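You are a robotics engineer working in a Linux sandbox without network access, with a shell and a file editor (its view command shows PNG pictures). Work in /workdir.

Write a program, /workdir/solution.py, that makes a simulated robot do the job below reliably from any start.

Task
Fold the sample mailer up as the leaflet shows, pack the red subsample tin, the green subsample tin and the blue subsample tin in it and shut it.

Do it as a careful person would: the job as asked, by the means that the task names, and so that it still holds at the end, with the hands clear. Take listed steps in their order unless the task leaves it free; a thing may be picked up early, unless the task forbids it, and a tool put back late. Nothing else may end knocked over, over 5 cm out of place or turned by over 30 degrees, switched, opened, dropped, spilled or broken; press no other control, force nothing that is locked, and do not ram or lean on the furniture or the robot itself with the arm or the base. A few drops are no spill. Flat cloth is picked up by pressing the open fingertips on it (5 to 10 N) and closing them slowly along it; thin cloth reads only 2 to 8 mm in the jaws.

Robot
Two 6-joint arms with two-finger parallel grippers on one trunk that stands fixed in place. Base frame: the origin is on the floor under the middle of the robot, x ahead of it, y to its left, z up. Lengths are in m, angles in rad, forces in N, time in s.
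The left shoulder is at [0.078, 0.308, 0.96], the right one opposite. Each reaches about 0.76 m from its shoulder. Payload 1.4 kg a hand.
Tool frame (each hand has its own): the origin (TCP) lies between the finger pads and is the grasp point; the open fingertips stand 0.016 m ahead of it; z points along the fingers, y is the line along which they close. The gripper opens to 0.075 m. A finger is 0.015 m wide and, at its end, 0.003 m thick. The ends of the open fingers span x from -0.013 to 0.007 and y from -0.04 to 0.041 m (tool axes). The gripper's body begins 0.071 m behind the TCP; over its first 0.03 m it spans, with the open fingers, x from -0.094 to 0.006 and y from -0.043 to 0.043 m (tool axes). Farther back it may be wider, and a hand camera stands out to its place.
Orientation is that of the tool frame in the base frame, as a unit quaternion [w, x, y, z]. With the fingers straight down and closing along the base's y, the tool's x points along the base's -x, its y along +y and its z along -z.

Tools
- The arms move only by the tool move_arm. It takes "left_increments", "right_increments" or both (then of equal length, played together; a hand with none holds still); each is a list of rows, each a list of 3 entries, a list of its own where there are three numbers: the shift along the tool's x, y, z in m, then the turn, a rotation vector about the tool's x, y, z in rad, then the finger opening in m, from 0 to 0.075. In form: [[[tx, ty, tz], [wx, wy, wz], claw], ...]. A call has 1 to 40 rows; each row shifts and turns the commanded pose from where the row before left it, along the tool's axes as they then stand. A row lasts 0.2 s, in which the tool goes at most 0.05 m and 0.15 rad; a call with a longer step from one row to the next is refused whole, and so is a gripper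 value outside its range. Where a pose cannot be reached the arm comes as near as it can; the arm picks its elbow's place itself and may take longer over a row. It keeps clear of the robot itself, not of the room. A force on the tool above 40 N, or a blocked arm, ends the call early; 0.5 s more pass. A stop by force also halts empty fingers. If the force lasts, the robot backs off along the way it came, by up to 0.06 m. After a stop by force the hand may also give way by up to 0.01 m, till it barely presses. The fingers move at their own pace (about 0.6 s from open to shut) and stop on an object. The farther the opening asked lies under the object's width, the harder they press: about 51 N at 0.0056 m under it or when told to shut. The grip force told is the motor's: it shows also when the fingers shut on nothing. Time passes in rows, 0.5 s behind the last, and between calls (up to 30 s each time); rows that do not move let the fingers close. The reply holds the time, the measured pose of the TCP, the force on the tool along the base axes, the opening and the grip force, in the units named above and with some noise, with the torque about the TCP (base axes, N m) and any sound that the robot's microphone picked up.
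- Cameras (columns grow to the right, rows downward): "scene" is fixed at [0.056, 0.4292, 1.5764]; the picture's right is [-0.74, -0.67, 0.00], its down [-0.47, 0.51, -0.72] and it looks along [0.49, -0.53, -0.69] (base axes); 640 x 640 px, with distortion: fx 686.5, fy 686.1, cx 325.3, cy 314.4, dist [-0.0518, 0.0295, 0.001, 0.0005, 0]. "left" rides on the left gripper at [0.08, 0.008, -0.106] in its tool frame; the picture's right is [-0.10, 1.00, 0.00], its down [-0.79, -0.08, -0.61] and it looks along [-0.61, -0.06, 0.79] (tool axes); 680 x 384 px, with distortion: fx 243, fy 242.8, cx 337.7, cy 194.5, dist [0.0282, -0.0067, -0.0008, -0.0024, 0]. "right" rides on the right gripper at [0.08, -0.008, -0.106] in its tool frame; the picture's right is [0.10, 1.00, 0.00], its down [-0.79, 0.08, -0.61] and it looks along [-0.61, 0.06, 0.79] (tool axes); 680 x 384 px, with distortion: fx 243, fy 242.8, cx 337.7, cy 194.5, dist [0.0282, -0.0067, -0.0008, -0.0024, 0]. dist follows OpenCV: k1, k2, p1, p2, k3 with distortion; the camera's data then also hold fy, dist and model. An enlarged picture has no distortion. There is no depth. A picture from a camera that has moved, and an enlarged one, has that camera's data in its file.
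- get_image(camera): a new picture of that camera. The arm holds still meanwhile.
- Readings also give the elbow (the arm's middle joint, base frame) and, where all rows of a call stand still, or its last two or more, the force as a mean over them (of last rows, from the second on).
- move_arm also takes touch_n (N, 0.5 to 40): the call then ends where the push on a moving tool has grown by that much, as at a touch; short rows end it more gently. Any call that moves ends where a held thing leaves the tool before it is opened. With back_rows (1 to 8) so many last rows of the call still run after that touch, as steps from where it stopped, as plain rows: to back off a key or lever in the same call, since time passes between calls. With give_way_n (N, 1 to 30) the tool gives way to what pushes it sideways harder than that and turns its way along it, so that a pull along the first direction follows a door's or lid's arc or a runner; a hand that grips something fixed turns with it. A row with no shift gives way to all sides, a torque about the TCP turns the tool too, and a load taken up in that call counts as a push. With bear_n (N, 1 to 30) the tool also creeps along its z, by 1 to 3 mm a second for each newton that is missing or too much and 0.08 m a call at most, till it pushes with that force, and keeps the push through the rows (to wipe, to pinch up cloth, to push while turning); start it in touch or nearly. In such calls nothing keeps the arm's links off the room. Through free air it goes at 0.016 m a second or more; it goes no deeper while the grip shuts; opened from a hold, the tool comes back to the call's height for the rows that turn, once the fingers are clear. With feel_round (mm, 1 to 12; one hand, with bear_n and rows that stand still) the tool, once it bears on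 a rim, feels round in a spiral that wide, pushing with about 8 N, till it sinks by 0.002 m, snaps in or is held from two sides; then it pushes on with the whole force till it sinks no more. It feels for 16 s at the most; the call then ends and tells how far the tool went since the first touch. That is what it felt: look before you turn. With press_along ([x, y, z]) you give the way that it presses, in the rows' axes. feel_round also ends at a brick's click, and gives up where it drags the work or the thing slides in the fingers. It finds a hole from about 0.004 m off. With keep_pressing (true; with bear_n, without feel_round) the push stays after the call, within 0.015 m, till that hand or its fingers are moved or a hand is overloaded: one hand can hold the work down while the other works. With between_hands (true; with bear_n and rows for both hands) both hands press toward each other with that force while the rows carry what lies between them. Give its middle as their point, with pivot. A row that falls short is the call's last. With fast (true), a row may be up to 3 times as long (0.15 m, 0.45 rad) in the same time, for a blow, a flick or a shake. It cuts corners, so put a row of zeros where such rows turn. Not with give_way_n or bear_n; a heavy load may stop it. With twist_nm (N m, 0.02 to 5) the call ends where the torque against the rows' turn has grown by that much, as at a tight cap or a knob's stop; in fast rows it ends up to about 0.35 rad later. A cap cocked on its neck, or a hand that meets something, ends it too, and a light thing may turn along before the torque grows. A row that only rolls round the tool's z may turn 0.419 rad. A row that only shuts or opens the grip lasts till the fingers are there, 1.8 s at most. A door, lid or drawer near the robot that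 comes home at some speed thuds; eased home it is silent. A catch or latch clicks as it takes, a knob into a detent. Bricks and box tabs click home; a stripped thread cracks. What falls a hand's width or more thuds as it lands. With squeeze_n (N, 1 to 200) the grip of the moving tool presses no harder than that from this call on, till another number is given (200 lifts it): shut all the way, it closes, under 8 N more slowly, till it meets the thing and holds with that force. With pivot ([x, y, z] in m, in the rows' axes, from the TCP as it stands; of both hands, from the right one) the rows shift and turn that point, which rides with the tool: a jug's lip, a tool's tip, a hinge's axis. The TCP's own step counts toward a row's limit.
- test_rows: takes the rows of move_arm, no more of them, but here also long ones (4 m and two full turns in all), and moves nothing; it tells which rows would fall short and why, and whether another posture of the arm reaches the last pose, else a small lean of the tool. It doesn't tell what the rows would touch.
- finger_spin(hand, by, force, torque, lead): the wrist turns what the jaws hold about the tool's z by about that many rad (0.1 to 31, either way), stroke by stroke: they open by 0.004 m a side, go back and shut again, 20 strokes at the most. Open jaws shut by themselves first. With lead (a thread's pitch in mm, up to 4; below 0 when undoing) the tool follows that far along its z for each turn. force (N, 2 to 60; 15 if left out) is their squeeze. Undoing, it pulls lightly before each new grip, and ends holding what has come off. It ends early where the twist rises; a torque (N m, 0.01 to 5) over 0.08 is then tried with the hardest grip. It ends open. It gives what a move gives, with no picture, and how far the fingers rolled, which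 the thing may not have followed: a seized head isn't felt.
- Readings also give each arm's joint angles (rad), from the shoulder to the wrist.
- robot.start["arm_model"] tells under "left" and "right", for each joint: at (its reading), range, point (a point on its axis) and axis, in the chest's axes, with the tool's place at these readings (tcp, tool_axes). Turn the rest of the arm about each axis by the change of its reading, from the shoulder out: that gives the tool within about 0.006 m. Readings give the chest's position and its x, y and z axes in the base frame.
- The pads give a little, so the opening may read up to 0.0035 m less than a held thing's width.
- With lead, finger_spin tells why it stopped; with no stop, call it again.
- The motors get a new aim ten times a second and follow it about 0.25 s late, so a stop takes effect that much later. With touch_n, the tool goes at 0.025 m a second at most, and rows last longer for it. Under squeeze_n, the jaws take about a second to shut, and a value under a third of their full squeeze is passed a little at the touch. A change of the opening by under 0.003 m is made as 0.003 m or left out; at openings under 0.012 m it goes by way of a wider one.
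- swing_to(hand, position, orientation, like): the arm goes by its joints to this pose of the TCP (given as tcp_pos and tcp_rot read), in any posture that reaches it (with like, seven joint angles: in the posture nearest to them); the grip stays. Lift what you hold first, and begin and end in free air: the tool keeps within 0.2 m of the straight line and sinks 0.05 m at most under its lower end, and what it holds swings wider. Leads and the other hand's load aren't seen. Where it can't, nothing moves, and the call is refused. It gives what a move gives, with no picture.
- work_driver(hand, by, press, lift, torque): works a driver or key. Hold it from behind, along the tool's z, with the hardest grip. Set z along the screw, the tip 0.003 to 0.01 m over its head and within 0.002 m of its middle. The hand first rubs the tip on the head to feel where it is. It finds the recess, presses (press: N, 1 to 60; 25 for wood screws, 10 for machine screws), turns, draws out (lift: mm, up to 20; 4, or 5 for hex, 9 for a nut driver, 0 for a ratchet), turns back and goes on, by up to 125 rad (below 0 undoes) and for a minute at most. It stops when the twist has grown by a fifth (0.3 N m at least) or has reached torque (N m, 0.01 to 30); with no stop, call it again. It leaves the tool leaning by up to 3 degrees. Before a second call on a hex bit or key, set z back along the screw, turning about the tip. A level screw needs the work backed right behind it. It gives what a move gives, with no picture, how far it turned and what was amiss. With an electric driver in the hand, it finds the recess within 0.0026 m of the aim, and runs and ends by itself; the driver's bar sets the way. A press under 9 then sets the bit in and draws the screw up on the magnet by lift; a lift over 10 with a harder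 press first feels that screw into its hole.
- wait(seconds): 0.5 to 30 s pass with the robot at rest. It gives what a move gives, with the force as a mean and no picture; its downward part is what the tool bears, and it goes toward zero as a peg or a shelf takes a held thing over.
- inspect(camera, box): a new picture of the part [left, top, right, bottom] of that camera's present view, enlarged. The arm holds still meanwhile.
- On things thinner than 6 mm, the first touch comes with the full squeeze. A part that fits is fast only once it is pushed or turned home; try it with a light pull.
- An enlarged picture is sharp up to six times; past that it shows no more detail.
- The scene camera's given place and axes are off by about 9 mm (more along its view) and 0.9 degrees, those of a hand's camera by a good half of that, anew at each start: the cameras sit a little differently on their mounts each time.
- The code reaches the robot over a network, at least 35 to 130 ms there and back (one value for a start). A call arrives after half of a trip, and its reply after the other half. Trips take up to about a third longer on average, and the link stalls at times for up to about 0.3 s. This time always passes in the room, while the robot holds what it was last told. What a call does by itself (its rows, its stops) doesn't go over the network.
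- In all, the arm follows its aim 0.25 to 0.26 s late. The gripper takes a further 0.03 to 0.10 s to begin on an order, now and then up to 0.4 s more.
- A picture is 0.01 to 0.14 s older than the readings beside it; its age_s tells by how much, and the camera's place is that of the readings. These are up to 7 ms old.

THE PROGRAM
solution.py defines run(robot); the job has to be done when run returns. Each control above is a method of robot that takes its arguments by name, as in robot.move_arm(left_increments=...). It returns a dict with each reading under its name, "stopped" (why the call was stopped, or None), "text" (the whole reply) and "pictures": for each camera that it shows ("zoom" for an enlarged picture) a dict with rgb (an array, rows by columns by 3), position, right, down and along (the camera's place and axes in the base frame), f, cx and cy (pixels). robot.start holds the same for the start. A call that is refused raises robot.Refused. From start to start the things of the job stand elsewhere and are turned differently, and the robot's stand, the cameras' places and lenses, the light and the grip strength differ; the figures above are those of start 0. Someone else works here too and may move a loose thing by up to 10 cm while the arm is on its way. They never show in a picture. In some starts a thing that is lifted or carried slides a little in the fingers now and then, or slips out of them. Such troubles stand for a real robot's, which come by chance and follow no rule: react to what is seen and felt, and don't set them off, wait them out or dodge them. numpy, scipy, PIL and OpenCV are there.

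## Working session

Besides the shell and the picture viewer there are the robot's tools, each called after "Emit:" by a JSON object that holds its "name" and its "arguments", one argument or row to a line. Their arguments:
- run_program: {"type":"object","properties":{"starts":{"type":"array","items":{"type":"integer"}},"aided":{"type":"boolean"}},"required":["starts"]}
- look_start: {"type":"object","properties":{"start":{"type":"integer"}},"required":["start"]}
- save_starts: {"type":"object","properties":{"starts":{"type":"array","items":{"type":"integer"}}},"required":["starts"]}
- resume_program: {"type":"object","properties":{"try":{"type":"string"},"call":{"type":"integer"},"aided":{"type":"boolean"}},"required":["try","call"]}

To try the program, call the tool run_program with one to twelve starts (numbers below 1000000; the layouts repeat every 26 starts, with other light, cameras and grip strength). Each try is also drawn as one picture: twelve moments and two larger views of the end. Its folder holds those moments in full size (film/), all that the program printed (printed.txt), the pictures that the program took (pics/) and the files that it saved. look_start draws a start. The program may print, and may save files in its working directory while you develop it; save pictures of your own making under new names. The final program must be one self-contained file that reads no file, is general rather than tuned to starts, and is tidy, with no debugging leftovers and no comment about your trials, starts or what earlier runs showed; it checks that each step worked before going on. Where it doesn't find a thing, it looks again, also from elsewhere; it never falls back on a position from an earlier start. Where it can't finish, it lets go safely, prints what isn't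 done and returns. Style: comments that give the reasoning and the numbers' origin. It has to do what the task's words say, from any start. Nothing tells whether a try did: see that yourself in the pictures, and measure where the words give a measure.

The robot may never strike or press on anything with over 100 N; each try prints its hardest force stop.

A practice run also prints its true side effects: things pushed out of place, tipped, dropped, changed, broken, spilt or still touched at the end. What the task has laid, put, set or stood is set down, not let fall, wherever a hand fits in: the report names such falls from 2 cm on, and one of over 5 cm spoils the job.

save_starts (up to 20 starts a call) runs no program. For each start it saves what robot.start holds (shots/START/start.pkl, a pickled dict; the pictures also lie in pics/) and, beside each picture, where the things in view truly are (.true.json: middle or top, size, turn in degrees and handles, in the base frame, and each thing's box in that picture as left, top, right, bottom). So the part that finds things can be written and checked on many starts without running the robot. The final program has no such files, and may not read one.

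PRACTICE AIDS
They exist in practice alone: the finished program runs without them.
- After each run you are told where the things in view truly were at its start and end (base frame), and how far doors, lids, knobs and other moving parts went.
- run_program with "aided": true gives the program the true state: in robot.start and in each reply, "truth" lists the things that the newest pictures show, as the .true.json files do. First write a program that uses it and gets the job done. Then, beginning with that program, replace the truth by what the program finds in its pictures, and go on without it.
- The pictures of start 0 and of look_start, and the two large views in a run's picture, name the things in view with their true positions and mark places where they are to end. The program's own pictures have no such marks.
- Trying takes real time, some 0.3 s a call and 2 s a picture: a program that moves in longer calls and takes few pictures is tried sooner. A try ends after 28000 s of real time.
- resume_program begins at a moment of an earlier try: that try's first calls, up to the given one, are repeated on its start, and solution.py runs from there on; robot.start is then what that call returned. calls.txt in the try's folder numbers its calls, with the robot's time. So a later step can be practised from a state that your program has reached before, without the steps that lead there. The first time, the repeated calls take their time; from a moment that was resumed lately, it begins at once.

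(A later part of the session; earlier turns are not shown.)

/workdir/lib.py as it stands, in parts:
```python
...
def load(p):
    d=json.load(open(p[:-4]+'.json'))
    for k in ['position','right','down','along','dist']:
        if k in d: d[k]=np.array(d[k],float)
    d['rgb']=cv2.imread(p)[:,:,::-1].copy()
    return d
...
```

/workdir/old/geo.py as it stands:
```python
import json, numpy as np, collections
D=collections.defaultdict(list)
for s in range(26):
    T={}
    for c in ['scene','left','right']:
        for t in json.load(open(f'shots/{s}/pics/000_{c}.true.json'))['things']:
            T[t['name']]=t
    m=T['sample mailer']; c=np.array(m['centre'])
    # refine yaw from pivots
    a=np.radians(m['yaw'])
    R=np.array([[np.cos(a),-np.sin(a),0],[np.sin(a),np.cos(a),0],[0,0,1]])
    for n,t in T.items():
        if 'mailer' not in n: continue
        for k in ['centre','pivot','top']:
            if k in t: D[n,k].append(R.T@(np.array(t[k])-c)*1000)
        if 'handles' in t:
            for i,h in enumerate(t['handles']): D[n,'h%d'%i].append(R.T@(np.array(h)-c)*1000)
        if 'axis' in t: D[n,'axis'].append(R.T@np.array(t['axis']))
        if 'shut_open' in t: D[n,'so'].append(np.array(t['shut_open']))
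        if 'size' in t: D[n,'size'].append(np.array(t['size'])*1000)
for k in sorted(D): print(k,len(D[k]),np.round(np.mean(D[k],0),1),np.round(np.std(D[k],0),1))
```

```bash
cd /workdir; sed -n 330,600p src/e_hands.py
```

```text
    def fold_ear(self, hand, wall):
        """Push an ear round with shut fingers and hold it there."""
        mailer, side = self.hold_wall(OTHER[hand]), self.arms[hand].side
        name, outward = f"{hand} {wall} ear", side * mailer.axes[:, 0]
        first, top = mailer.angles[name], 138
        # Rows: the ear's angle, the hand's spin, its lean outward and its lean to the back.
        if wall == "front":
            table = (90, 75, 45, -10), (120, 90, 42, 0)
        elif first < 38:    # a back ear that points back has to be fetched from behind first
            table, top = ((-12, -30, 42, -14), (10, -30, 44, -28), (50, -30, 44, -30), (70, -30, 46, -36), (92, -30, 50, -34)), 94
        else:
            table = (45, 80, 45, -32), (70, 80, 43, -28), (110, 80, 42, -26), (138, 80, 38, -30)

        def push(angle, force=1.6, gap=0.0):
            bent, (angles, *columns) = mailer.folded({name: angle}), zip(*table)
            spin, lean_u, lean_v = (np.interp(angle, angles, column) for column in columns)
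            aim = touching(bent, name, side * 122, 73.5 if wall == "back" else -73.5,
                           mailer.hand(side * spin, side * lean_u, lean_v), force)
            return aim.shifted(-gap * bent.normal(name))

        near = push(first, 0, 0.009)
        self.rig.travel({hand: near.shifted(0.07 * outward + 0.02 * UP)})
        self.rig.move({hand: [near.shifted(0.04 * outward + 0.01 * UP), near]})
        self.rig.crank(hand, push, first, top, lead=20, most=2.5)
        self.robot.wait(seconds=6)
        out = push(top - 62, 0)
        self.rig.move({hand: [push(top - 25, 0), push(top - 45, 0), out, out.shifted(0.04 * outward),
                              out.shifted(0.08 * outward + 0.05 * UP)]}, step=0.02)
        self.look({name: 0.57 * top})

    def raise_side(self, hand):
        """Hook a finger under a side flap and stand it up; it comes to rest at 47 degrees."""
        mailer, side = self.hold_wall(OTHER[hand]), self.arms[hand].side
        outer, top, inner = (f"{hand} {part}" for part in ("outer", "top", "inner"))
        first, outward = max(mailer.angles[outer], 0), side * mailer.axes[:, 0]
        tipped = mailer.rolled(hand) - mailer.angles[outer]

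        def swing(angle, effort=1):
            bent = mailer.folded({outer: angle, top: np.interp(angle - first, (0, 25), (0, 8 * effort)),
                                  inner: np.interp(angle - first, (0, 4, 25), (tipped, tipped + 10, 18 + 7 * effort))})
            push = effort * bent.frame(inner)[0] @ [-side * np.interp(angle, (8, 25), (0.8, -0.3)), 0, 1.2]
            edge = bent.on(inner, side * 213.7, -18, -1.4)
            under = edge + min(0.012, (edge[2] - TABLE - 0.003) / cos(48)) * mailer.hand(0, side * 48)[:, 2]
            on_face = astride(mailer, side, bent.on(inner, side * 197, -18, -1.4), 48,
                              np.interp(angle, (30, 80), (0, -35)), 0.044, 1, push)
            return astride(mailer, side, under, 48, 0, 0.044, 1, push).toward(on_face, np.interp(angle, (10, 28), (0, 1)))

        under = swing(first, 0)
        before = under.shifted(0.022 * outward)
        self.rig.travel({hand: before.shifted(0.04 * UP)})
        self.rig.move({hand: before.shifted(0.005 * UP)})
        self.rig.settle(hand)
        self.rig.move({hand: [before, under]}, step=0.006)
        self.rig.crank(hand, swing, first, max(28, first + 4), lead=7, most=2)
        self.rig.crank(hand, swing, max(28, first + 4), 92, lead=14, most=2)
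        self.robot.wait(seconds=3)
        self.rig.move({hand: [swing(75, 0.5), swing(58, 0), swing(42, 0), swing(42, 0).drawn_back(0.035)]}, step=0.015)
        self.look({outer: 47, top: 3, inner: 16})

    def roll_side(self, hand):
        """Roll the inner wall over the ears into the box, then lever its tab into the slot."""
        mailer, side = self.hold_wall(OTHER[hand]), self.arms[hand].side
        outer, top, inner = (f"{hand} {part}" for part in ("outer", "top", "inner"))

        def roll(total, gap=0):
            # Pushed close to its crease, the inner wall takes the other two panels along before it bends.
            def at(*values):
                return np.interp(total, (66, 124, 156, 180, 204, 230), values)
            wall, rim = at(47, 92, 92, 91, 90, 89), at(3, 9, 36, 56, 76, 82)
            bent = mailer.folded({outer: wall, top: rim, inner: total - wall - rim})
            push = bent.frame(inner)[0] @ [side * at(0, 0.3, 1.6, 2, 2, 1.4), 0, at(0, 1.5, 3.8, 3.8, 3.6, 2.2)]
            point = bent.on(inner, side * at(170, 170, 170, 171, 173, 186), -18, -1.4 - gap) + 0.002 * UP
            return astride(mailer, side, point, at(48, 44, 28, 18, 16, 8), at(-10, -35, -31, -29, -29, -27),
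                           at(0.04, 0.04, 0.04, 0.04, 0.04, 0.038), -1, push)

        self.rig.travel({hand: roll(66, 16).drawn_back(0.05)})
        self.rig.move({hand: [roll(66, 16), roll(66, 6)]}, step=0.015)
        for first, last in ((66, 124), (124, 160), (160, 204), (204, 230)):
            self.rig.crank(hand, roll, first, last, lead=24, most=3)
        if self.look({outer: 89, top: 82, inner: 59}, stay=HANDS).angles[outer] > 75:
            self.latch(hand)
        upright = astride(self.mailer, side, self.mailer.at(side * 103.6, -18, 47), 0, -27, 0.0275, 1)
        self.rig.move({hand: self.arms[hand].aim.but(opening=0.026, push=(0, 0, 0))}, hold=2, squeeze_n=200)
        self.rig.move({hand: [upright, upright.shifted(0.035 * UP), upright.shifted(mailer.axes @ [side * 0.08, -0.02, 0.06])]}, step=0.02)
        self.look({outer: 90, top: 83, inner: 97} if hand in self.latched else {outer: 70, top: 45, inner: 45})

    def latch(self, hand):
        """Clamp the doubled side wall (85.1 to 94.6 mm from the middle, 61 high) and roll it inward till it clicks."""
        mailer, side, clicks = self.mailer, self.arms[hand].side, self.rig.clicks

        def deep(z, opening):
            return astride(mailer, side, mailer.at(side * 94.6, -18, z), 0, -27, opening, 1)

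        def rolled(lean):
            depth = (14 + 9.5 * sin(lean)) / cos(lean)
            width = 9.5 * cos(lean) + depth * sin(lean)
            return astride(mailer, side, mailer.at(side * 85.1, -18, 61 - depth), -lean, -27, width / 1000, -1, -8 * UP).but(opening=0)

        self.rig.move({hand: [deep(36, 0.028), deep(35, 0.016), deep(35, 0.0095).but(opening=0)]}, step=0.002, swing=0.05, hold=3)
        self.rig.move({hand: deep(35, 0.0095).but(opening=0.013)}, hold=1)
        self.rig.move({hand: deep(47, 0.0095).but(opening=0.013)}, step=0.005)
        self.rig.settle(hand)
        self.rig.move({hand: deep(47, 0.0095).but(opening=0)}, hold=6, squeeze_n=30)
        for lean in (14, 19, 24):
            self.rig.move({hand: rolled(lean)}, swing=0.04)
            if self.rig.clicks > clicks:
                self.latched.add(hand)
                return

    # -- the lid

    def bend_lid_back(self, hand):
        """Bend the lid backward, out of the wrists' way."""
        mailer, side = self.hold_wall(OTHER[hand]), self.arms[hand].side

        def push(angle, force=3, gap=0):
            bent = mailer.folded({"lid": -angle})
            axes = mailer.hand(side * 90, side * 32, np.interp(angle, (0, 55), (-38, -20)))
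            return Aim(bent.on("lid", side * 52, 184.4, 3.9 + gap), axes, 0, -force * bent.normal("lid"))

        first = -mailer.angles["lid"]
        before = push(min(first, 0), 0, 40).shifted(0.04 * side * mailer.axes[:, 0])
        self.rig.travel({hand: before})
        self.rig.move({hand: push(first, 0, 8)})
        self.rig.crank(hand, push, first, 56, lead=18, most=2)
        self.rig.move({hand: [push(35, 0), push(10, 0), before]})
        self.look({"lid": -18})

    def crack_wing(self, hand):
        """Pinch a wing and turn it about its crease; it comes to rest at 50 degrees."""
        mailer, side, name = self.hold_wall(OTHER[hand], 90), self.arms[hand].side, f"{hand} wing"

        def pinch(angle, lid, opening=0.0, depth=12):
            bent = mailer.folded({name: angle, "lid": lid})
            z, x = (bent.frame(name)[0] @ way for way in ([-side * cos(20), -sin(20), 0], [side * sin(20), -cos(20), 0]))
            return Aim(bent.on(name, side * (81.7 + depth), 167.4), np.c_[x, np.cross(z, x), z], opening)

        first, lid = max(mailer.angles[name], 6), max(mailer.angles["lid"], -14)
        round_it = pinch(first, lid, 0.045)
        self.rig.travel({hand: round_it.drawn_back(0.06).shifted(0.02 * UP)})
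        self.rig.move({hand: [round_it.drawn_back(0.06), round_it]})
        self.rig.jaws(hand, 0.012, 2)
        self.rig.jaws(hand, 0, 4, squeeze_n=200)
        self.rig.move({hand: [pinch(angle, np.interp(angle, (first, 50), (lid, -4)))
                              for angle in np.linspace(first, 98, 7)[1:]]}, swing=0.08)
        self.robot.wait(seconds=4)
        self.rig.move({hand: [pinch(80, -4), pinch(62, -4)]})
        self.rig.jaws(hand, 0.04, 2)
        self.rig.move({hand: pinch(62, -4, 0.04).drawn_back(0.06)})
        self.rig.travel({hand: pinch(15, -10, 0.056, 75)})
        self.look({name: 52, "lid": mailer.angles["lid"]})

    def fold_wing(self, hand):
        """Push a wing on round, then clamp it against the lid, so that it rests just inside square."""
        mailer, side, name = self.hold_wall(OTHER[hand], 90), self.arms[hand].side, f"{hand} wing"
        first, lid = mailer.angles[name], mailer.angles["lid"]
        axes = rot(mailer.axes[:, 0], -8) @ rot(UP, -side * 12) @ mailer.hand(side * 90, side * 68)
        back = jaw_line(axes, mailer.axes[:, 1])

        def push(angle, effort=1, gap=0):
            bent = mailer.folded({name: angle, "lid": lid + effort * np.interp(angle, (first, first + 15, max(90, first + 20), 120), (0, 4, 0, -4))})
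            point = bent.on(name, side * np.interp(angle, (60, 120), (113.7, 117.7)), 165.4,
                            -1.4 - gap - np.interp(angle, (0, 90), (5, 0)))
            force = effort * np.interp(angle, (first, first + 25), (0.5, 2))
            return Aim(point + 0.028 * back, axes, 0.056, force * bent.normal(name))

        def clamp(depth, opening):
            corner = mailer.on("lid", side * 83, 167.4, -2)
            return Aim(corner + (axes[:, 2] * depth - back * opening / 2) / 1000, axes, opening / 1000)

        near = push(first, 0, 8)
        self.rig.travel({hand: near.drawn_back(0.045).shifted(0.02 * UP)})
        self.rig.move({hand: [near.drawn_back(0.045), near]})
        for start, end in ((first, 95), (95, 128)):
            self.rig.crank(hand, push, start, end, lead=22, most=2.5)
        self.rig.move({hand: [clamp(36, 44), clamp(45, 36), clamp(48, 29)]}, step=0.005, hold=1)
        self.robot.wait(seconds=6)
        self.rig.move({hand: [clamp(45, 44), clamp(25, 58), clamp(-10, 62), clamp(-50, 62)]}, step=0.012)
        self.look({name: 96, "lid": lid})

    def crack_tuck(self, hand):
        """Pinch the tuck flap and turn it about its crease; it comes to rest at 50 degrees."""
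        mailer, side = self.hold_wall(OTHER[hand], 90), self.arms[hand].side
        first, lid = mailer.angles["tuck"], mailer.angles["lid"]

        def pinch(angle, lid, opening=0.0, askew=0):
            axes = rot(mailer.axes[:, 0], angle + lid + askew) @ mailer.hand(side * 90, side * 50)
            return Aim(mailer.folded({"tuck": angle, "lid": lid}).on("tuck", side * 45, 231.2), axes, opening)

        askew = max(0, 6 - first - lid)     # the hand cannot lean as far back as the lid does
        round_it = pinch(first, lid, 0.056, askew)
        self.rig.travel({hand: round_it.drawn_back(0.065).shifted(0.03 * side * mailer.axes[:, 0])})
        self.rig.move({hand: [round_it.drawn_back(0.065), round_it]})
        self.rig.move({hand: pinch(first + askew, lid, 0.012)})
        self.rig.jaws(hand, 0, 4, squeeze_n=200)
        self.rig.move({hand: [pinch(angle, min(lid, 76 - angle)) for angle in np.linspace(first + askew, 96, 7)[1:]]}, swing=0.08)
        self.robot.wait(seconds=4)
        self.rig.move({hand: [pinch(76, lid), pinch(54, lid)]})
        self.rig.jaws(hand, 0.04, 2)
        self.rig.move({hand: pinch(54, lid, 0.04).drawn_back(0.07)})
        self.look({"tuck": 50, "lid": lid})

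    def shut(self):
        """Bend the tuck flap down, swing the lid over with it into the front wall, and press it home."""
        if self.holder:
            self.let_go()
            self.look()
        mailer = self.mailer
        across, back = mailer.axes[:, 0], mailer.axes[:, 1]

        def on_tuck(lid, tuck, lean, opening, force=0.0, gap=0, tilt=0.0):
            axes = rot(across, lean) @ mailer.hand(90, 20)
            point = mailer.folded({"lid": lid, "tuck": tuck}).on("tuck", 12, 240.2, -1.4 - gap)
            return Aim(point + jaw_line(axes, back) * opening / 2, axes, opening, -force * rot(across, tilt) @ UP)

        def bend(tuck):
            # The lid stays about upright, so that the push goes down through it and does not shift the box.
            lid = np.interp(tuck, (first, first + 18, max(90, first + 20), 105, 125), (mailer.angles["lid"], -5, -1, 1, 4))
            return on_tuck(lid, tuck, np.interp(tuck, (first, 90), (14, 3)), 0.046, np.interp(tuck, (first, 100), (0.3, 3.8)))

        def fence(u, gap, force=0.0, z=36):
            axes = rot(UP, np.interp(u, (60, 120), (0, 15))) @ mailer.hand(0, -58)
            return Aim(mailer.at(-u, 58.9 + gap, z), axes, 0, -force * back)

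        def on_lid(lid, lean, opening, force):
            axes = rot(across, lean) @ mailer.hand(90, 20)
            point = mailer.folded({"lid": lid}).on("lid", 12, 179.4, -1.4)
            return Aim(point - jaw_line(axes, back) * opening / 2, axes, opening, -force * UP)

        first = mailer.angles["tuck"]
        near = on_tuck(mailer.angles["lid"], first, 14, 0.046, gap=8)
        self.rig.travel({"right": near.shifted(0.025 * UP + 0.15 * across - 0.02 * back)})
        self.rig.move({"right": [near.shifted(0.025 * UP), near]})
        self.rig.settle("right")
        self.rig.follow("right", [bend(tuck) for tuck in (65, 80, 90, 100, 108, 116, 120) if tuck > first + 5],
                        most=2.5, within=0.003, step=0.006)
        # Under 105 degrees the flap would land on the front wall instead of behind it.
        if self.look({"lid": 3, "tuck": 114}, stay=["right"]).angles["tuck"] < 105:
            raise Trouble("the tuck flap did not bend far enough")
        # The swing pushes the light box backward: the left hand stands behind it.
        way_in = [fence(150, 12, z=70), fence(110, 12, z=50), fence(60, 8, z=40), fence(12, 7)]
        self.rig.travel({"left": way_in[0]})
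        self.rig.move({"left": way_in[1:]})
        self.rig.move({"left": [fence(12, 0), fence(12, 0, 0.8)]}, step=0.003)
        for lids in ((12, 20), (27, 34), (42, 50), (57, 62), (69,)):
            self.rig.move({"right": [on_tuck(lid, 120, max(2, lid - 30), 0.039, 4.2, tilt=0.8 * lid) for lid in lids],
                           "left": fence(12, 0, np.interp(lids[-1], (30, 60), (0.8, 2)))}, step=0.005)
        self.rig.move({"right": [on_lid(71, 25, 0.042, 2), on_lid(73, 12, 0.045, 2), on_lid(75, 5, 0.048, 2)],
                       "left": [fence(12, 0, 0.5), fence(12, 6)]}, step=0.006)
        self.rig.move({"left": way_in[-2::-1]})
        self.rig.move({"right": [on_lid(80, 5, 0.048, 3), on_lid(90, 5, 0.048, 5), on_lid(92, 5, 0.048, 8)]}, step=0.005)
        self.robot.wait(seconds=12)
        eased = on_lid(90, 5, 0.048, 0)
        self.rig.move({"right": [eased, eased.shifted(0.01 * UP), eased.shifted(0.06 * UP)]}, step=0.01)
        self.look({"lid": 90, "tuck": 90})
```

```bash
cd /workdir; cat src/f_job.py src/dev.py; cat e.py
```

```text
# ---------------------------------------------------------------- the job

TIN_RADIUS = 0.021
SLOTS = (-45, 0, 45)        # where the tins stand along the box (mm)


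def in_work_room(home, point):
    """Whether a tin at this point would be in the way of the flat blank or of a hand working low beside it."""
    u, v, _ = home.flat("base", point)
    return abs(u) < 175 and v < 295 or abs(u) < 335 and v < 125


class Job(Folder):
    def __init__(self, robot):
        super().__init__(robot)
        self.edge = None        # x of the table's front edge
        self.flat_home = None   # where the blank is to lie
        self.tins = {}          # colour: where it stands
        self.batches = []       # calibration pictures
        self.tuned = False

    # -- finding things

    def survey(self):
        """Find the blank, calibrate the arms roughly against it, and choose where to fold it."""
        self.stand_back(*HANDS)
        sights = [Sight(self.robot, arm) for arm in self.arms.values()]
        self.mailer = self.find_blank([sight.view for sight in sights])
        self.calibrate(4)
        sights += self.batches[-1]["sights"]
        self.edge = self.find_edge([sight.view for sight in sights])
        self.tins = self.find_tins([sight.view for sight in sights])
        # The arms work best on a mailer 0.41 m out, but its base has to lie on the table.
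        self.home = Mailer([max(0.41, self.edge + 0.058), -0.03, TABLE], -96 if self.edge < 0.36 else -92)
        # While it is flat, it may have to stay nearer, for the leaflet.
        for nearer in np.arange(0, 0.04, 0.005):
            self.flat_home = Mailer(self.home.centre - [nearer, 0, 0], self.home.yaw)
            if all(self.is_bare(self.flat_home.at(u, v, 0)) for u, v in ((-70, 255), (0, 268), (70, 255))):
                break

    def calibrate(self, count):
        batch = dict(centre=self.mailer.centre, yaw=self.mailer.yaw, sights=[])
        for hand, arm in self.arms.items():
            taken = [sight.q for past in self.batches for sight in past["sights"] if sight.arm is arm]
            self.rig.travel({OTHER[hand]: Aim([0.32, 0.36 * arm.side, 0.92], DOWN, 0.0)})
            for aim in calibration_aims(arm, self.mailer.at(*MIDDLE), count, taken, 0.06):
                self.rig.travel({hand: aim}, hold=1)
                measure_against_blank(Sight(self.robot, arm), batch)
        self.batches.append(batch)
        calibrate(self.arms, self.batches)
        self.mailer = Mailer(batch["centre"], batch["yaw"])
        self.stand_back(*HANDS)

    def tune(self):
        self.calibrate(6)
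        self.tuned = True

    # -- setting out

    def way_home(self):
        """The poses through which the blank is slid. A long turn is made near the table's edge, clear of the leaflet."""
        if abs(wrap(self.flat_home.yaw - self.mailer.yaw)) < 25:
            return [self.flat_home]
        middle = np.r_[self.edge + 0.15, self.flat_home.at(*MIDDLE)[1:]]
        ends = [Mailer(middle - rot("z", yaw) @ MIDDLE / 1000, yaw) for yaw in (self.mailer.yaw, self.flat_home.yaw)]
        return ends[int(np.linalg.norm(self.mailer.at(*MIDDLE) - middle) < 0.03):] + [self.flat_home]

    def at_home(self, within=0.008, degrees=3):
        return (np.linalg.norm(self.mailer.centre - self.flat_home.centre) < within
                and abs(wrap(self.mailer.yaw - self.flat_home.yaw)) < degrees)

    def slide_home(self):
        self.slide(self.way_home()[0])
        self.look()

    def in_the_way(self, point):
        poses = [self.mailer] + self.way_home()
        swept = np.concatenate([a.toward(b, share).corners() for a, b in zip(poses, poses[1:])
                                for share in np.linspace(0, 1, 12)])
        hull = cv2.convexHull((swept[:, :2] * 1000).astype(np.float32))
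        return in_work_room(self.home, point) or cv2.pointPolygonTest(hull, tuple(point[:2] * 1000), True) > -36

    # -- tins

    def hand_for(self, point):
        return "left" if point[1] > self.home.centre[1] else "right"

    def tin_grip(self, hand, point, least=6):
        """The aim that grips a tin, leaning toward the shoulder no more than the reach asks for, and that lean."""
        arm = self.arms[hand]
        bearing = math.degrees(math.atan2(*(point - arm.foot)[1::-1]))
        for lean in range(least, 47, 4):    # at more than 46 degrees the camera would meet the table
            axes = rot("z", bearing) @ rot("y", -lean) @ DOWN
            grip = Aim(np.r_[point[:2], TABLE + 0.01] + 0.003 * axes[:, 2], axes, 0.072)
            if arm.reaches([grip.shifted(0.04 * UP), grip]):
                return grip, lean
        return None, 90

    def pick_tin(self, colour, least_lean=6):
        """Grip a tin. It may have been moved, so the hand looks again from just above it."""
        for _ in range(4):
            point = self.tins[colour]
            hand = self.hand_for(point)
            arm, (grip, lean) = self.arms[hand], self.tin_grip(hand, point, least_lean)
            if grip is None:
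                raise Trouble(f"the {colour} tin stands out of reach")
            self.stand_back(OTHER[hand])
            self.rig.travel({hand: grip.shifted(0.04 * UP)})
            self.rig.settle(hand)
            self.tins[colour] = self.find_tin_again(colour, hand)
            if np.linalg.norm(self.tins[colour] - point) < 0.012:
                break
        else:
            raise Trouble(f"the {colour} tin does not stay where it was seen")
        grip = grip.shifted(self.tins[colour] - point)
        self.rig.move({hand: [grip.shifted(0.025 * UP), grip]}, step=0.015)
        self.rig.settle(hand)
        self.rig.jaws(hand, 0.046, 1)
        self.rig.jaws(hand, 0, 4, squeeze_n=30)
        if not 0.036 < arm.width < 0.045:
            raise Trouble(f"the {colour} tin is not in the fingers")
        return hand, grip.but(opening=0), lean

    def spare_spot(self, colour):
        """The nearest bare spot of the table that is out of the way and in easy reach."""
        point = self.tins[colour]
        hand = self.hand_for(point)
        spots = [np.array([x, y, TABLE]) for x in np.arange(self.edge + 0.06, 0.66, 0.02)
                 for y in np.arange(-0.52, 0.37, 0.02)]
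        for spot in sorted(spots, key=lambda spot: np.linalg.norm(spot - point)):
            if (self.hand_for(spot) == hand and np.linalg.norm((spot - self.arms[hand].foot)[:2]) < 0.56
                    and all(np.linalg.norm(spot - tin) > 0.085 for other, tin in self.tins.items() if other != colour)
                    and not any(self.in_the_way(spot + [dx, dy, 0]) for dx in (-0.01, 0.01) for dy in (-0.01, 0.01))
                    and self.is_bare(spot)):
                return spot
        raise Trouble(f"there is no room to put the {colour} tin aside")

    def well_placed(self, colour):
        point = self.tins[colour]
        return not self.in_the_way(point) and self.tin_grip(self.hand_for(point), point)[1] <= 26

    def put_aside(self, colour):
        spot = self.spare_spot(colour)
        hand, grip, _ = self.pick_tin(colour, self.tin_grip(self.hand_for(spot), spot)[1])
        arm, point = self.arms[hand], self.tins[colour]
        bearings = [math.degrees(math.atan2(*(place - arm.foot)[1::-1])) for place in (point, spot)]
        down = Aim(grip.tip + spot - point, rot("z", bearings[1] - bearings[0]) @ grip.axes, 0)
        self.rig.move({hand: [grip.shifted(0.028 * UP), down.shifted(0.028 * UP)]})
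        self.rig.move({hand: [down.shifted(0.008 * UP), down]}, step=0.005)
        self.rig.jaws(hand, 0.06, 2, squeeze_n=200)
        self.rig.move({hand: down.but(opening=0.065).shifted(0.045 * UP)})
        self.tins[colour] = spot
        self.tins[colour] = self.find_tin_again(colour, hand)
        self.stand_back(hand)

    def packed(self, colour):
        u, v, _ = self.mailer.flat("base", self.tins[colour])
        return abs(u) < 70 and abs(v) < 36

    def pack(self, colour):
        """Set a tin down in the box, in the free slot farthest from the hand."""
        if self.holder:
            self.let_go()
            self.look()
        point = self.tins[colour]
        if self.tin_grip(self.hand_for(point), point)[1] > 26:
            self.put_aside(colour)
        hand, grip, lean = self.pick_tin(colour)
        mailer, side = self.look(stay=[hand]), self.arms[hand].side
        inside = [mailer.flat("base", self.tins[other])[0] for other in self.tins if self.packed(other)]
        slot = max(SLOTS[::-side], key=lambda u: min([abs(u - other) for other in inside] + [43]))
        axes = mailer.hand(side * 90, side * lean)

        def over(u, v, z, opening=0.0):
            return Aim(mailer.at(u, v, z + 10) + 0.003 * axes[:, 2], axes, opening)

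        self.rig.move({hand: [grip.shifted(0.025 * UP), over(side * 190, -25, 25), over(side * 190, -25, 85),
                              over(slot, -10, 74)]})
        self.rig.move({hand: over(slot, -4, 45)})
        self.rig.settle(hand)
        self.rig.move({hand: [over(slot, 0, 12), over(slot, 0, 3.5)]}, step=0.012)
        self.rig.jaws(hand, 0.047, 2, squeeze_n=200)
        self.rig.move({hand: [over(slot, 0, 30, 0.047), over(slot, -10, 74, 0.047), over(side * 190, -25, 95, 0.05)]})
        self.tins[colour] = mailer.at(slot, 0, 0)
        self.look()
        self.tins[colour] = self.find_tin_again(colour, hand)

    # -- the whole job

    def stages(self):
        """Per stage its steps: what is to be done, whether it is, and the move that does it."""
        def past(name, degrees):
            return lambda: self.mailer.angles[name] >= degrees

        def step(what, done, move, *arguments):
            return what, done, lambda: move(*arguments)

        def tipped(hand):
            return lambda: self.mailer.rolled(hand) >= 7

        def side_steps(hand):
            def rolled():
                return hand in self.latched
            return [step("stand the back wall up", lambda: self.latched or past("back", 85)(), self.poke_back, hand),
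                    step(f"raise the {hand} side wall", lambda: rolled() or past(f"{hand} outer", 38)(), self.raise_side, hand),
                    step(f"roll the {hand} inner wall down till it clicks", rolled, self.roll_side, hand)]

        def wing_steps(hand):
            return [step(f"crease the {hand} wing", past(f"{hand} wing", 40), self.crack_wing, hand),
                    step(f"fold the {hand} wing in", past(f"{hand} wing", 91), self.fold_wing, hand)]

        def ear_steps(hand):
            return [step(f"fold the {hand} {wall} ear in", past(f"{hand} {wall} ear", 68), self.fold_ear, hand, wall)
                    for wall in ("back", "front")]

        def aside_steps():
            return [step(f"put the {colour} tin aside", lambda colour=colour: self.well_placed(colour), self.put_aside, colour)
                    for colour in COLOURS]

        return [
            [step("find the mailer and the tins", lambda: self.edge is not None, self.survey)],
            aside_steps() + [step("slide the blank within reach", self.at_home, self.slide_home),
                             step("calibrate the arms", lambda: self.tuned, self.tune)],
            [step(f"crease the {hand} side flap", tipped(hand), self.pry_side, hand) for hand in HANDS],
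            [step("crease the front wall", past("front", 4), self.pry_front),
             step("crease the back wall", past("back", 20), self.crack_back),
             step("raise the front wall", past("front", 40), self.raise_front),
             step("raise the back wall", past("back", 78), self.raise_back)],
            ear_steps("right"), ear_steps("left"), side_steps("left"), side_steps("right"),
            [step("open the lid wide", lambda: self.mailer.angles["lid"] < -10, self.bend_lid_back, "right")],
            [step(f"pack the {colour} tin", lambda colour=colour: self.packed(colour), self.pack, colour)
             for colour in COLOURS],
            wing_steps("right"), wing_steps("left"),
            [step("fold the tuck flap", past("tuck", 40), self.crack_tuck, "left"),
             step("shut the lid", past("lid", 85), self.shut)]]

    def work_through(self, steps):
        """Do the first step that is not done, and look again, till all are done."""
        tries = {}
        while True:
            what, _, move = next((step for step in steps if not step[1]()), (None,) * 3)
            if what is None:
                return
            tries[what] = tries.get(what, 0) + 1
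            if tries[what] > 4:
                raise Trouble(f"cannot {what}")
            self.attempt(what, move)

    def attempt(self, what, move):
        try:
            move()
        except Trouble:
            self.back_off()
            self.look()


import pickle, json, os, glob, time, traceback
MOCK=os.getcwd().startswith('/tmp/mock')
def log(*a):
    with open('log.txt','a') as f: print(*a,file=f)
def things(rep):
    t=rep.get('truth') or []
    return t if isinstance(t, list) else t['things']
SHORT={'fw':'front','bw':'back','l':'lid','tf':'tuck'}
for _h in HANDS: SHORT.update({_h[0]+k:_h+' '+v for k,v in dict(fe='front ear',be='back ear',ow='outer',wt='top',iw='inner',lw='wing').items()})
LONG={v:k for k,v in SHORT.items()}
def truth_mailer(ts):
    T={t['name']:t for t in ts}
    if 'sample mailer' not in T: return None
    t=T['sample mailer']; c=np.array(t['centre']); yaw=t['yaw']; ys=[]
    for n,x in T.items():
        if n.endswith(('outer wall','front wall','back wall')):
            a=x['axis']; ys.append(math.degrees(math.atan2(a[1],a[0])))
    if ys: yaw=yaw+np.clip(np.mean([(y-yaw+45)%90-45 for y in ys]),-.5,.5)
    c[2]=TABLE
    return c,yaw,t.get('tilt') or 0
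def truth_angles(ts): return {SHORT[''.join(w[0] for w in t['name'].split()[2:])]:t['now'] for t in ts if 'now' in t and t['name'].startswith('sample mailer')}
class Counter:
    def __init__(s,robot,n=0): s._r=robot; s.n=n; s.start=robot.start; s.Refused=robot.Refused; s.shots=[]; s.pics=0; s.last=robot.start; s.clock=0
    def __getattr__(s,name):
        f=getattr(s._r,name)
        def call(**kw):
            s.n+=1; r=s.last=f(**kw); s.clock=r.get('time',s.clock)
            if name in('inspect','get_image'): s.shots=s.shots[-1:]+[r]; s.pics+=1
            if r.get('heard'): log('  SOUND',s.n,str(r['heard'])[:60])
            if r.get('stopped'): log('  STOP',s.n,r['stopped'].replace('stopped in ','').replace('the force on the tool passed its limit','force')[:45])
            for key in r:
                if not key.startswith(("left","right","stopped","text","time","chest","heard","truth","pictures","arm_model","taken","stops so far")) and "times;" not in key: log("  KEY",s.n,key[:60],str(r[key])[:100])
            return r
        return call
class Halt(Exception): pass
EDGES=[.385,.34,.29,.29,.24,.29,.335,.29,.29,.34,.29,.29,.24,.24,.34,.29,.29,.39,.29,.29,.245,.295,.24,.24,.34,.34]
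_adopt=Sight.adopt
def _take(self,*a):
    _adopt(self,*a); r=getattr(Counter,'now',None)
    if r and r.shots: self.view.index=r.pics-1; self.view.truth=things(r.shots[-1])
Sight.adopt=_take
class Dev(Job):
    STRICT=False; VISION=False
    def setup(s):
        s.data=[]; s.shift=(np.zeros(3),np.zeros(3),0.0); s.stage=0; s.what=''; s.said={}; s.saves=0
        ts=things(s.robot.start); s.n=s.layout=None
        if ts:
            c=truth_mailer(ts)[0]
            s.layout=min(range(26),key=lambda n:np.linalg.norm(np.array(json.load(open(f'/workdir/shots/{n}/pics/000_scene.true.json'))['things'][0]['centre'])-c))
            tins=[np.array(t['centre']) for t in ts if 'tin' in t['name']]; s.true_tins={c:np.r_[p[:2],TABLE] for c,p in zip(COLOURS,tins)}
    def mine(s,p): a,b,d=s.shift; return rot('z',d)@(np.array(p)-a)+b
    def true_now(s,views,guess):
        ts=[t for v in views for t in v.truth]; tm=truth_mailer(ts); ang=truth_angles(ts)
        m=Mailer(s.mine(tm[0]),tm[1]+s.shift[2],{**guess.angles,**ang}) if tm else guess.folded(ang)
        if 'back' not in ang and 'lid' in ang:
            t=next(t for t in ts if t['name']=='sample mailer lid'); p=m.flat('base',s.mine(t['pivot']))
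            ang['back']=math.degrees(math.atan2(p[2],p[1]-51.5)); m=m.folded(ang)
        return m,ang,tm
    def record(s,kind,views,**kw):
        if MOCK: return
        s.data.append(dict(kind=kind,what=s.what,call=s.robot.n,views=[(v.index,v.place,v.axes) for v in views],holder=s.holder,latched=set(s.latched),**kw)); pickle.dump(s.data,open('data.pkl','wb'))
    def measure(s,views,guess,expected):
        if MOCK: s.robot._r.state=guess; return guess
        m,ang,tm=s.true_now(views,guess); pack=lambda m:(m.centre,m.yaw,m.angles)
        s.record('look',views,guess=pack(guess),expected=expected,truth=pack(m),seen=list(ang),posed=tm is not None,tilt=tm and tm[2])
        h=s.flat_home if s.stage<4 and s.flat_home else s.home; d=h.flat('base',m.centre); ch={k:v for k,v in ang.items() if abs(v-s.said.get(k,0))>2.5 or k in expected}; s.said.update(ch)
        log(f"   {s.robot.n} M{d[0]:.0f},{d[1]:.0f},{wrap(m.yaw-h.yaw):.0f}"+(f" t{tm[2]}" if tm and tm[2] else '' if tm else '?'),' '.join(f'{LONG[k]}={v:.0f}' for k,v in ch.items()),*[LONG[k]+'?' for k in expected if k not in ang])
        return m
    def find_blank(s,views):
        c,yaw,_=truth_mailer([t for v in views for t in v.truth]); s.record('blank',views,truth=(c,yaw)); return Mailer(c,yaw)
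    def calibrate(s,count):
        if MOCK:
            for hand,arm in s.arms.items():
                s.rig.travel({OTHER[hand]: Aim([0.32, 0.36 * arm.side, 0.92], DOWN, 0.0)})
                aims=calibration_aims(arm,s.mailer.at(*MIDDLE),count,[],0.06) if s.robot._r.full else []
                if s.robot._r.full and len(aims)<count: print('few aims',hand,len(aims))
                for aim in aims: s.rig.travel({hand:aim})
            s.batches.append(dict(sights=[])); s.stand_back(*HANDS); return
        super().calibrate(count); b=s.batches[-1]; tm=truth_mailer([t for x in b['sights'] for t in x.view.truth]); s.shift=(tm[0],b['centre'],wrap(b['yaw']-tm[1]))
        log('   cal',np.round((b['centre']-tm[0])[:2]*1000,1),round(s.shift[2],2),'miss',' '.join(f'{x.miss:.1f}' for x in b['sights']))
        s.record('cal',[x.view for x in b['sights']],truth=(b['centre'],b['yaw']))
    def find_edge(s,views): return EDGES[s.layout]
    def find_tins(s,views):
        s.record('tins',views,truth={c:s.mine(p) for c,p in s.true_tins.items()}); return {c:s.mine(p) for c,p in s.true_tins.items()}
    def is_bare(s,spot): return spot[0]<{13:.645,20:.665,4:.685,12:.68,22:.67,23:.68}.get(s.layout,1)
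    def find_tin_again(s,colour,hand):
        if MOCK: return s.tins[colour]
        v=Sight(s.robot,s.arms[hand]).view; ts=[t for t in v.truth if 'tin' in t['name']]
        others=[p for c,p in s.tins.items() if c!=colour]
        ts=[t for t in ts if all(np.linalg.norm((s.mine(t['centre'])-p)[:2])>0.02 for p in others)]
        if not ts: raise Trouble('tin not seen')
        t=min(ts,key=lambda t:np.linalg.norm(s.mine(t['centre'])-s.tins[colour])); p=np.r_[s.mine(t['centre'])[:2],TABLE]
        s.record('tin',[v],colour=colour,truth=s.mine(t['centre']),guess=s.tins[colour]); log('   tin',np.round((p-s.tins[colour])[:2]*1000),t['tilt'])
        return p
    def peek(s,camera='scene'):
        v=View(s.robot.get_image(camera=camera)['pictures'][camera]); v.truth=things(s.robot.last); s.mailer=s.true_now([v],s.mailer)[0]; return s.mailer
    def save(s):
        if MOCK: return ''
        s.saves+=1; d={k:v for k,v in vars(s).items() if k not in('robot','rig','arms','data','batches')}
        for k in('home','flat_home','mailer'): d[k]=d[k] and (d[k].centre,d[k].yaw,d[k].angles)
        d['batches']=[dict(b,sights=[{**{k:v for k,v in vars(x).items() if k not in('arm','view')},'hand':x.arm.hand} for x in b['sights']]) for b in s.batches]
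        pickle.dump(dict(job=d,calls=s.robot.n,clicks=s.rig.clicks,start={k:v for k,v in s.robot.start.items()},arms={h:{**vars(A),'aim':vars(A.aim)} for h,A in s.arms.items()}) if s.saves==1 or 1 else 0,open(f'state_{s.robot.n}.pkl','wb'))
    def attempt(s,what,move):
        s.save(); s.what=what; log(f"{s.robot.n} {what}")
        if MOCK: print(what) if s.robot._r.verbose else None
        try: move()
        except Trouble as e:
            where=[f.name for f in traceback.extract_tb(e.__traceback__)][2:]
            log('  TROUBLE',s.robot.n,str(e)[:45],'/'.join(where))
            if MOCK: raise
            if s.STRICT:
                s.look(stay=HANDS); raise Halt
            s.back_off(); s.look()
    def go(s,last=99):
        t=time.time()
        try:
            for s.stage,steps in list(enumerate(s.stages()))[s.stage:last+1]: s.work_through(steps)
            s.save(); log('DONE')
        except Halt: pass
        except Trouble as e:
            log('GIVEN UP',e)
            if MOCK: raise
        except Exception:
            log('CRASH',traceback.format_exc()[-700:])
            if MOCK: raise
        log('calls',s.robot.n,'pics',s.robot.pics,'time',round(s.robot.clock),'real',round(time.time()-t))
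def begin(robot):
    Counter.now=Counter(robot); job=Dev(Counter.now); job.setup(); return job
def resume(robot,run,call=None):
    fs=glob.glob(f'/workdir/runs/{run}*/state_{call or "*"}.pkl')
    ds=(pickle.load(open(f,'rb')) for f in fs); here=np.r_[robot.start['left_tcp_pos'],robot.start['right_tcp_pos']]
    d=min(ds,key=lambda d:np.linalg.norm(np.r_[d['arms']['left']['read_pose'][0],d['arms']['right']['read_pose'][0]]-here))
    Counter.now=r=Counter(robot,d['calls']); r.start=d['start']; s=Dev(r); s.data=[]; vars(s).update(d['job']); s.rig.clicks=d['clicks']
    for k in('home','flat_home','mailer'): setattr(s,k,getattr(s,k) and Mailer(*getattr(s,k)))
    for h,v in d['arms'].items(): vars(s.arms[h]).update(v); s.arms[h].aim=Aim(**v['aim'])
    for b in s.batches:
        for i,x in enumerate(b['sights']):
            y=b['sights'][i]=Sight.__new__(Sight); vars(y).update(x); y.arm=s.arms[x['hand']]; y.view=View(d['start']['pictures']['left'])
    return s
def run(robot):
    j=resume(robot,'102_start0',52); g=j.rig; h='right'; A=g.arms[h]; first=True
    tests=[('open2',0,0,0,.075,2,0,.005),('open5',0,0,0,.075,5,0,.005),('open10ff',0,0,0,.075,10,4,.005),('shut5',0,0,0,0,5,2,.005),('side25',90,25,0,0,5,2,.005),('face30',0,30,0,0,5,2,.005),('face30b',0,30,0,0,5,2,.005),('toward25',0,0,-25,0,5,2,.005),('open5fast',0,0,0,.075,5,2,.02)]
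    for i,(name,spin,lu,lv,w,F,ff,step) in enumerate(tests):
        m=j.mailer; ax=m.hand(spin,lu,lv); d=np.array([0,0.05*(-1)**i,0]); p=Aim(m.at(0,30,2.8+6*abs(ax[2,0])+2.5*abs(ax[2,1])),ax,w); f=-F*UP+ff*unit(d)
        g.travel({h:p.shifted(0.02*UP)}); g.move({h:[p.shifted(0.006*UP),p,p.but(push=-F*UP)]},step=0.005); t0=A.tip.copy()
        g.move({h:[p.but(push=f),p.shifted(d).but(push=f)]},step=step); t1=A.tip.copy(); n=j.peek()
        log(name,'hand',np.round((t1-t0)*1000),'blank',np.round((n.at(0,30,0)-m.at(0,30,0))*1000),round(n.yaw-m.yaw,1),'z',round((t1[2]-p.tip[2])*1000,1),A.force)
        g.move({h:[p.shifted(d),p.shifted(d+0.02*UP)]}); j.peek()
    for name,F,kw in (('turn4',4,{}),('turn10',10,{}),('bear6',0,dict(bear_n=6))):
        m=j.mailer; p=Aim(m.at(0,30,2.8),m.hand(0),0.075)
        g.travel({h:p.shifted(0.02*UP)}); g.move({h:[p.shifted(0.006*UP),p,p.but(push=-F*UP)]},step=0.005)
        g.move({h:p.but(axes=m.hand(30),push=-F*UP)},swing=0.03,**kw); n=j.peek(); log(name,round(n.yaw-m.yaw,1),np.round((A.tip-p.tip)*1000,1),A.force)
        if not kw: g.move({h:[p.but(axes=m.hand(30)),p.shifted(0.02*UP).but(axes=m.hand(30))]})
```

```bash
cd /workdir; cat last.sh; cat runs/103*/log.txt; cat mock.py
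```

```text
# last.sh [run] : compact logs
n=${1:-$(ls -d runs/* | sort | tail -1 | cut -d_ -f1 | cut -d/ -f2)}; for d in runs/${n}_*; do echo "== $d"; cat $d/log.txt 2>/dev/null | tr '\n' '~' | sed 's/~   */ | /g; s/a held thing[^|~]*/held-left/g' | tr '~' '\n' | cut -c1-${2:-330} | tail -${3:-100}; done
open2 hand [ 2. 51. -2.] blank [-0.  3.  0.] -0.0 z -4.5 [ 0.2 -0.4 -2. ]
open5 hand [  3. -40.   0.] blank [  1. -29.   0.] 0.6 z -2.0 [9.6 4.5 0.3]
open10ff hand [ -8.  48. -11.] blank [ 4. 37.  0.] 0.6 z -12.3 [-6.2 -5.3  7. ]
shut5 hand [  3. -50.  -1.] blank [  2. -33.   0.] 1.1 z -2.8 [11.5  4.3  1.4]
side25 hand [ 4. 48. -0.] blank [ 3. 31.  0.] -1.1 z -2.1 [-8.  -4.8  5.3]
face30 hand [  0. -57.  -1.] blank [ -1. -39.   0.] 1.1 z -3.5 [-7.6  2.5  2.2]
face30b hand [ 4. 46.  0.] blank [ 2. 39.  0.] -1.1 z -3.0 [-10.9  -3.5   4.9]
toward25 hand [ -3. -51.  -1.] blank [  0. -24.   0.] 0.6 z -2.9 [4.7 3.9 3. ]
open5fast hand [ -9.  49. -19.] blank [ 7. 31.  0.] -0.6 z -21.2 [-3.4 -2.6  0.8]
turn4 0.6 [18.4  8.2  1. ] [-0.7  0.5  2.6]
turn10 0.1 [19.1 10.7  4.4] [ 5.7  1.6 12.1]
bear6 1.6 [10.7  9.4 -1. ] [0.6 0.4 8.2]
"""python3 mock.py starts [opts]: v verbose, c clearances, f full calibration aims, x=..,y=..,w=.. home"""
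import sys,pickle,json,os,copy,traceback
src=open('solution.py').read(); geo=open('geo.py').read(); os.makedirs('/tmp/mock',exist_ok=True); os.chdir('/tmp/mock'); G={}; exec(compile(src,'solution.py','exec'),G); exec(geo,G)
import numpy as np
from scipy.spatial.transform import Rotation as Rot
from scipy.spatial import cKDTree
opt=dict((a.split('=')+[1])[:2] for a in sys.argv[2:])
G['log']=lambda *a:None
class Mock:
    class Refused(Exception): pass
    def __init__(s,n):
        s.start=pickle.load(open(f'/workdir/shots/{n}/start.pkl','rb')); s.verbose='v' in opt; s.full='f' in opt
        s.start['truth']=json.load(open(f'/workdir/shots/{n}/pics/000_scene.true.json'))['things']; s.start['pictures']['zoom']=s.start['pictures']['left']
        s.K={h:G['Arm'](s.start,h) for h in ('left','right')}; s.q={h:s.K[h].zero.copy() for h in s.K}; s.qc=copy.deepcopy(s.q)
        s.cmd={h:(np.array(s.start[h+'_tcp_pos']),s.K[h].read_pose[1]) for h in s.K}; s.rep=dict(s.start); s.n=0; s.t=0; s.rows=0
    def move_arm(s,**kw):
        s.n+=1; s.rep=dict(s.rep); name=[f.name for f in traceback.extract_stack()]
        for h in s.K:
            rows=kw.get(h+'_increments')
            if not rows: continue
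            p,R=s.cmd[h]
            for t,w,g in rows:
                assert np.linalg.norm(t)<=0.05 and np.linalg.norm(w)<=0.15
                p=p+R@t; R=R@Rot.from_rotvec(w).as_matrix()
            s.q[h]=job.arms[h].q.copy()
            s.cmd[h]=(p,R); a,A=s.K[h].chain(s.q[h])[:2]
            s.rep[h+'_tcp_pos']=a.tolist(); s.rep[h+'_tcp_rot']=Rot.from_matrix(A).as_quat()[[3,0,1,2]].tolist(); s.rep[h+'_gripper_width']=0.041 if 'pick_tin' in name and g==0 else g
            s.rep[h+'_joint angles']=np.insert(s.q[h],2,0).tolist(); n=len(rows)
        s.rep['heard']='click' if 'latch' in name else None
        s.t+=n*0.2+0.6; s.rep['time']=s.t; s.rows+=n
        return s.rep
    def wait(s,seconds): s.t+=seconds; return s.rep
    def inspect(s,camera,box): return dict(pictures={'zoom':s.start['pictures'][camera]},truth=s.start['truth'])
    def get_image(s,camera): return dict(pictures={camera:s.start['pictures'][camera]},truth=s.start['truth'])
found={}; LOW=[]; last={}
def note(key,val,txt):
    if key not in found or val<found[key][0]: found[key]=(val,txt)
_cf=G['Arm'].command_for; _fold=G['Mailer'].folded; _init=G['Aim'].__init__
def command_for(arm,aim):
    r=_cf(arm,aim); st=[f.name for f in traceback.extract_stack()]; fn=[n for n in st[st.index('attempt')+2:] if n not in('move','command_for','<lambda>','<dictcomp>')] if 'attempt' in st else ['?']
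    where=st[st.index('attempt')+2][:10]+'>'+'/'.join(fn[-2:])+':'+arm.hand[0]
    if arm.leant>1: note((where,'lean'),-arm.leant,f'{arm.leant:.0f}')
    if 'c' in opt and job.mailer is not None:
        C=G['arm_cloud'](arm,arm.q+arm.bend(arm.q),aim.opening); al=np.concatenate(list(C.values())); last[arm.hand]=al[::2]
        if al[:,1].max()>0.42: note((where,'ymax'),-al[:,1].max(),f'{al[:,1].max():.3f}')
        sh=np.linalg.norm(np.maximum(0,np.c_[al[:,0]-0.165,al[:,2]-0.855,0.78-al[:,2]]),axis=1).min()*1000
        if sh<20: note((where,'shelf'),sh,f'{sh:.0f}')
        if job.stage>=2 and job.stage!=9: LOW.append(job.home.flat('base',al[al[:,2]<0.74+0.026]))
        if len(last)==2:
            d=cKDTree(last['left']).query(last['right'],distance_upper_bound=0.03)[0].min()*1000
            if d<15: note((where,'LR'),d,f'{d:.0f}')
        if 'travel' in fn:
            m=TRUE.get('m') or job.mailer
            for n in G['PANELS']:
                d=G['pdist'](m,n,al)
                if d<10: note((where,n),d,f'{d:.0f}')
            z=(al[:,2].min()-0.74)*1000
            if z<26: note((where,'table'),z,f'{z:.0f}')
    return r
G['Arm'].command_for=command_for; TRUE={}
_look=G['Folder'].look
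def look(s,expected=(),stay=()):
    TRUE['m']=s.mailer.folded(dict(expected)); r=_look(s,expected,stay); TRUE.clear(); return r
G['Folder'].look=look
_survey=G['Job'].survey
def survey(s):
    _survey(s); h=s.home
    s.home=G['Mailer']([float(opt.get('x',h.centre[0])),float(opt.get('y',h.centre[1])),0.74],float(opt.get('w',h.yaw)))
    if 'x' in opt or 'y' in opt or 'w' in opt: s.flat_home=s.home
G['Job'].survey=survey
for n in (range(26) if sys.argv[1]=='all' else sys.argv[1].split(',')):
    m=Mock(int(n)); job=G['begin'](m); found.clear()
    try: job.go(int(opt.get('last',99))); print(n,'ok calls',job.robot.n,'time',round(m.t),'rows',m.rows,'pics',job.robot.pics)
    except G['Trouble'] as e: print(n,job.what,':',e,[f.name for f in traceback.extract_tb(e.__traceback__)][5:])
    by={}
    for (w,k),(v,t) in found.items(): by.setdefault(w,[]).append(f'{k} {t}')
    for w,l in by.items(): print('   ',w,', '.join(l))
if LOW: pickle.dump(np.concatenate(LOW),open('/tmp/low.pkl','wb'))
```

```bash
cd /workdir; python3 - <<'E'
import json
ED=[.385,.34,.29,.29,.24,.29,.335,.29,.29,.34,.29,.29,.24,.24,.34,.29,.29,.39,.29,.29,.245,.295,.24,.24,.34,.34]
for n in range(26):
    T=json.load(open(f'shots/{n}/pics/000_scene.true.json'))['things']; m=T[0]
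    print(n,ED[n],[round(x,3) for x in m['centre'][:2]],round(m['yaw']),' | '.join(f"{t['name'][:9]} {t['centre'][0]:.2f},{t['centre'][1]:.2f}" for t in T if not t['name'].startswith('sample mailer') and 'centre' in t))
E
ls runs/103*; ls runs/103*/film | head -20
```

```text
0 0.385 [0.474, -0.143] -88 subsample 0.55,0.08 | subsample 0.51,0.19 | subsample 0.59,-0.37
1 0.34 [0.463, 0.139] -122 subsample 0.72,0.24 | subsample 0.54,0.47 | subsample 0.57,-0.21
2 0.29 [0.401, -0.128] -103 subsample 0.58,0.07 | subsample 0.53,0.17 | subsample 0.59,-0.33
3 0.29 [0.466, -0.072] -98 subsample 0.50,0.23 | subsample 0.52,0.31 | subsample 0.64,-0.33
4 0.24 [0.371, -0.073] -80 subsample 0.49,0.24 | subsample 0.47,0.14 | subsample 0.47,-0.32
5 0.29 [0.412, -0.148] -98 subsample 0.42,0.15 | subsample 0.61,0.01 | subsample 0.44,-0.44
6 0.335 [0.418, 0.04] -91 subsample 0.56,0.26 | subsample 0.69,0.30 | subsample 0.60,-0.23
7 0.29 [0.431, -0.236] -79 subsample 0.63,-0.03 | subsample 0.66,0.10 | subsample 0.38,-0.48
8 0.29 [0.482, -0.108] -122 subsample 0.46,0.19 | subsample 0.53,0.15 | subsample 0.44,-0.34
9 0.34 [0.477, -0.241] 59 subsample 0.62,0.10 | subsample 0.44,0.21 | subsample 0.56,-0.47
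10 0.29 [0.46, -0.147] -7 subsample 0.39,0.28 | subsample 0.68,0.12 | subsample 0.58,-0.32
11 0.29 [0.445, -0.053] -104 subsample 0.42,0.30 | subsample 0.59,0.28 | subsample 0.53,-0.37
12 0.24 [0.393, -0.122] -122 subsample 0.37,0.14 | subsample 0.57,0.23 | subsample 0.30,-0.37
13 0.24 [0.375, -0.171] -136 subsample 0.29,0.11 | subsample 0.54,0.16 | subsample 0.54,-0.46
14 0.34 [0.415, -0.036] -94 subsample 0.65,0.25 | subsample 0.67,0.10 | subsample 0.54,-0.32
15 0.29 [0.427, -0.042] -97 subsample 0.50,0.22 | subsample 0.61,0.16 | subsample 0.56,-0.31
16 0.29 [0.463, -0.223] 165 subsample 0.46,0.13 | subsample 0.51,-0.04 | subsample 0.65,-0.47
17 0.39 [0.465, 0.022] -93 subsample 0.77,0.13 | subsample 0.71,0.21 | subsample 0.48,-0.23
18 0.29 [0.488, -0.065] 98 subsample 0.45,0.20 | subsample 0.43,0.30 | subsample 0.35,-0.29
19 0.29 [0.465, -0.161] 171 subsample 0.62,0.16 | subsample 0.40,0.24 | subsample 0.63,-0.43
20 0.245 [0.485, -0.113] 50 subsample 0.51,0.10 | subsample 0.41,0.19 | subsample 0.45,-0.56
21 0.295 [0.449, -0.048] -97 subsample 0.63,0.12 | subsample 0.40,0.20 | subsample 0.35,-0.31
22 0.24 [0.363, -0.067] -100 subsample 0.54,0.13 | subsample 0.42,0.22 | subsample 0.34,-0.47
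23 0.24 [0.345, -0.116] -89 subsample 0.50,0.30 | subsample 0.31,0.22 | subsample 0.47,-0.36
24 0.34 [0.446, -0.175] -75 subsample 0.62,0.06 | subsample 0.59,0.21 | subsample 0.52,-0.48
25 0.34 [0.453, -0.077] -99 subsample 0.42,0.20 | subsample 0.51,0.22 | subsample 0.61,-0.34
calls.txt
film
film.png
log.txt
pics
printed.txt
solution.py
00_0s.png
01_27s.png
02_52s.png
03_70s.png
04_87s.png
05_101s.png
06_108s.png
07_120s.png
08_135s.png
09_145s.png
10_169s.png
11_179s.png
```

```bash
cd /workdir; tail -45 runs/103*/calls.txt | cut -c1-150; ls runs/103*/pics | tail -12
```

```text
76 109.7 s get_image
77 113.2 s move_arm
78 115.2 s move_arm
79 118.0 s move_arm
80 118.0 s get_image
81 119.6 s move_arm
82 119.7 s get_image
83 122.9 s move_arm
84 124.9 s move_arm
85 127.7 s move_arm
86 127.8 s get_image
87 129.2 s move_arm
88 129.2 s get_image
89 130.2 s move_arm
90 132.1 s move_arm
91 134.9 s move_arm
92 135.0 s get_image
93 136.4 s move_arm
94 136.5 s get_image
95 138.5 s move_arm
96 140.5 s move_arm
97 143.3 s move_arm
98 143.3 s get_image
99 144.7 s move_arm
100 144.8 s get_image
101 147.5 s move_arm
102 149.5 s move_arm
103 150.9 s move_arm
104 151.0 s get_image
105 152.4 s move_arm
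106 152.5 s get_image
107 153.4 s move_arm
108 155.4 s move_arm
109 159.6 s move_arm
110 159.6 s get_image
111 160.8 s move_arm
112 162.5 s move_arm
113 165.0 s move_arm
114 169.2 s move_arm
115 169.3 s get_image
116 170.9 s move_arm
117 172.7 s move_arm
118 174.5 s move_arm
119 178.7 s move_arm
120 178.8 s get_image
119_scene.json
119_scene.png
123_scene.json
123_scene.png
125_scene.json
125_scene.png
129_scene.json
129_scene.png
135_scene.json
135_scene.png
141_scene.json
141_scene.png
```

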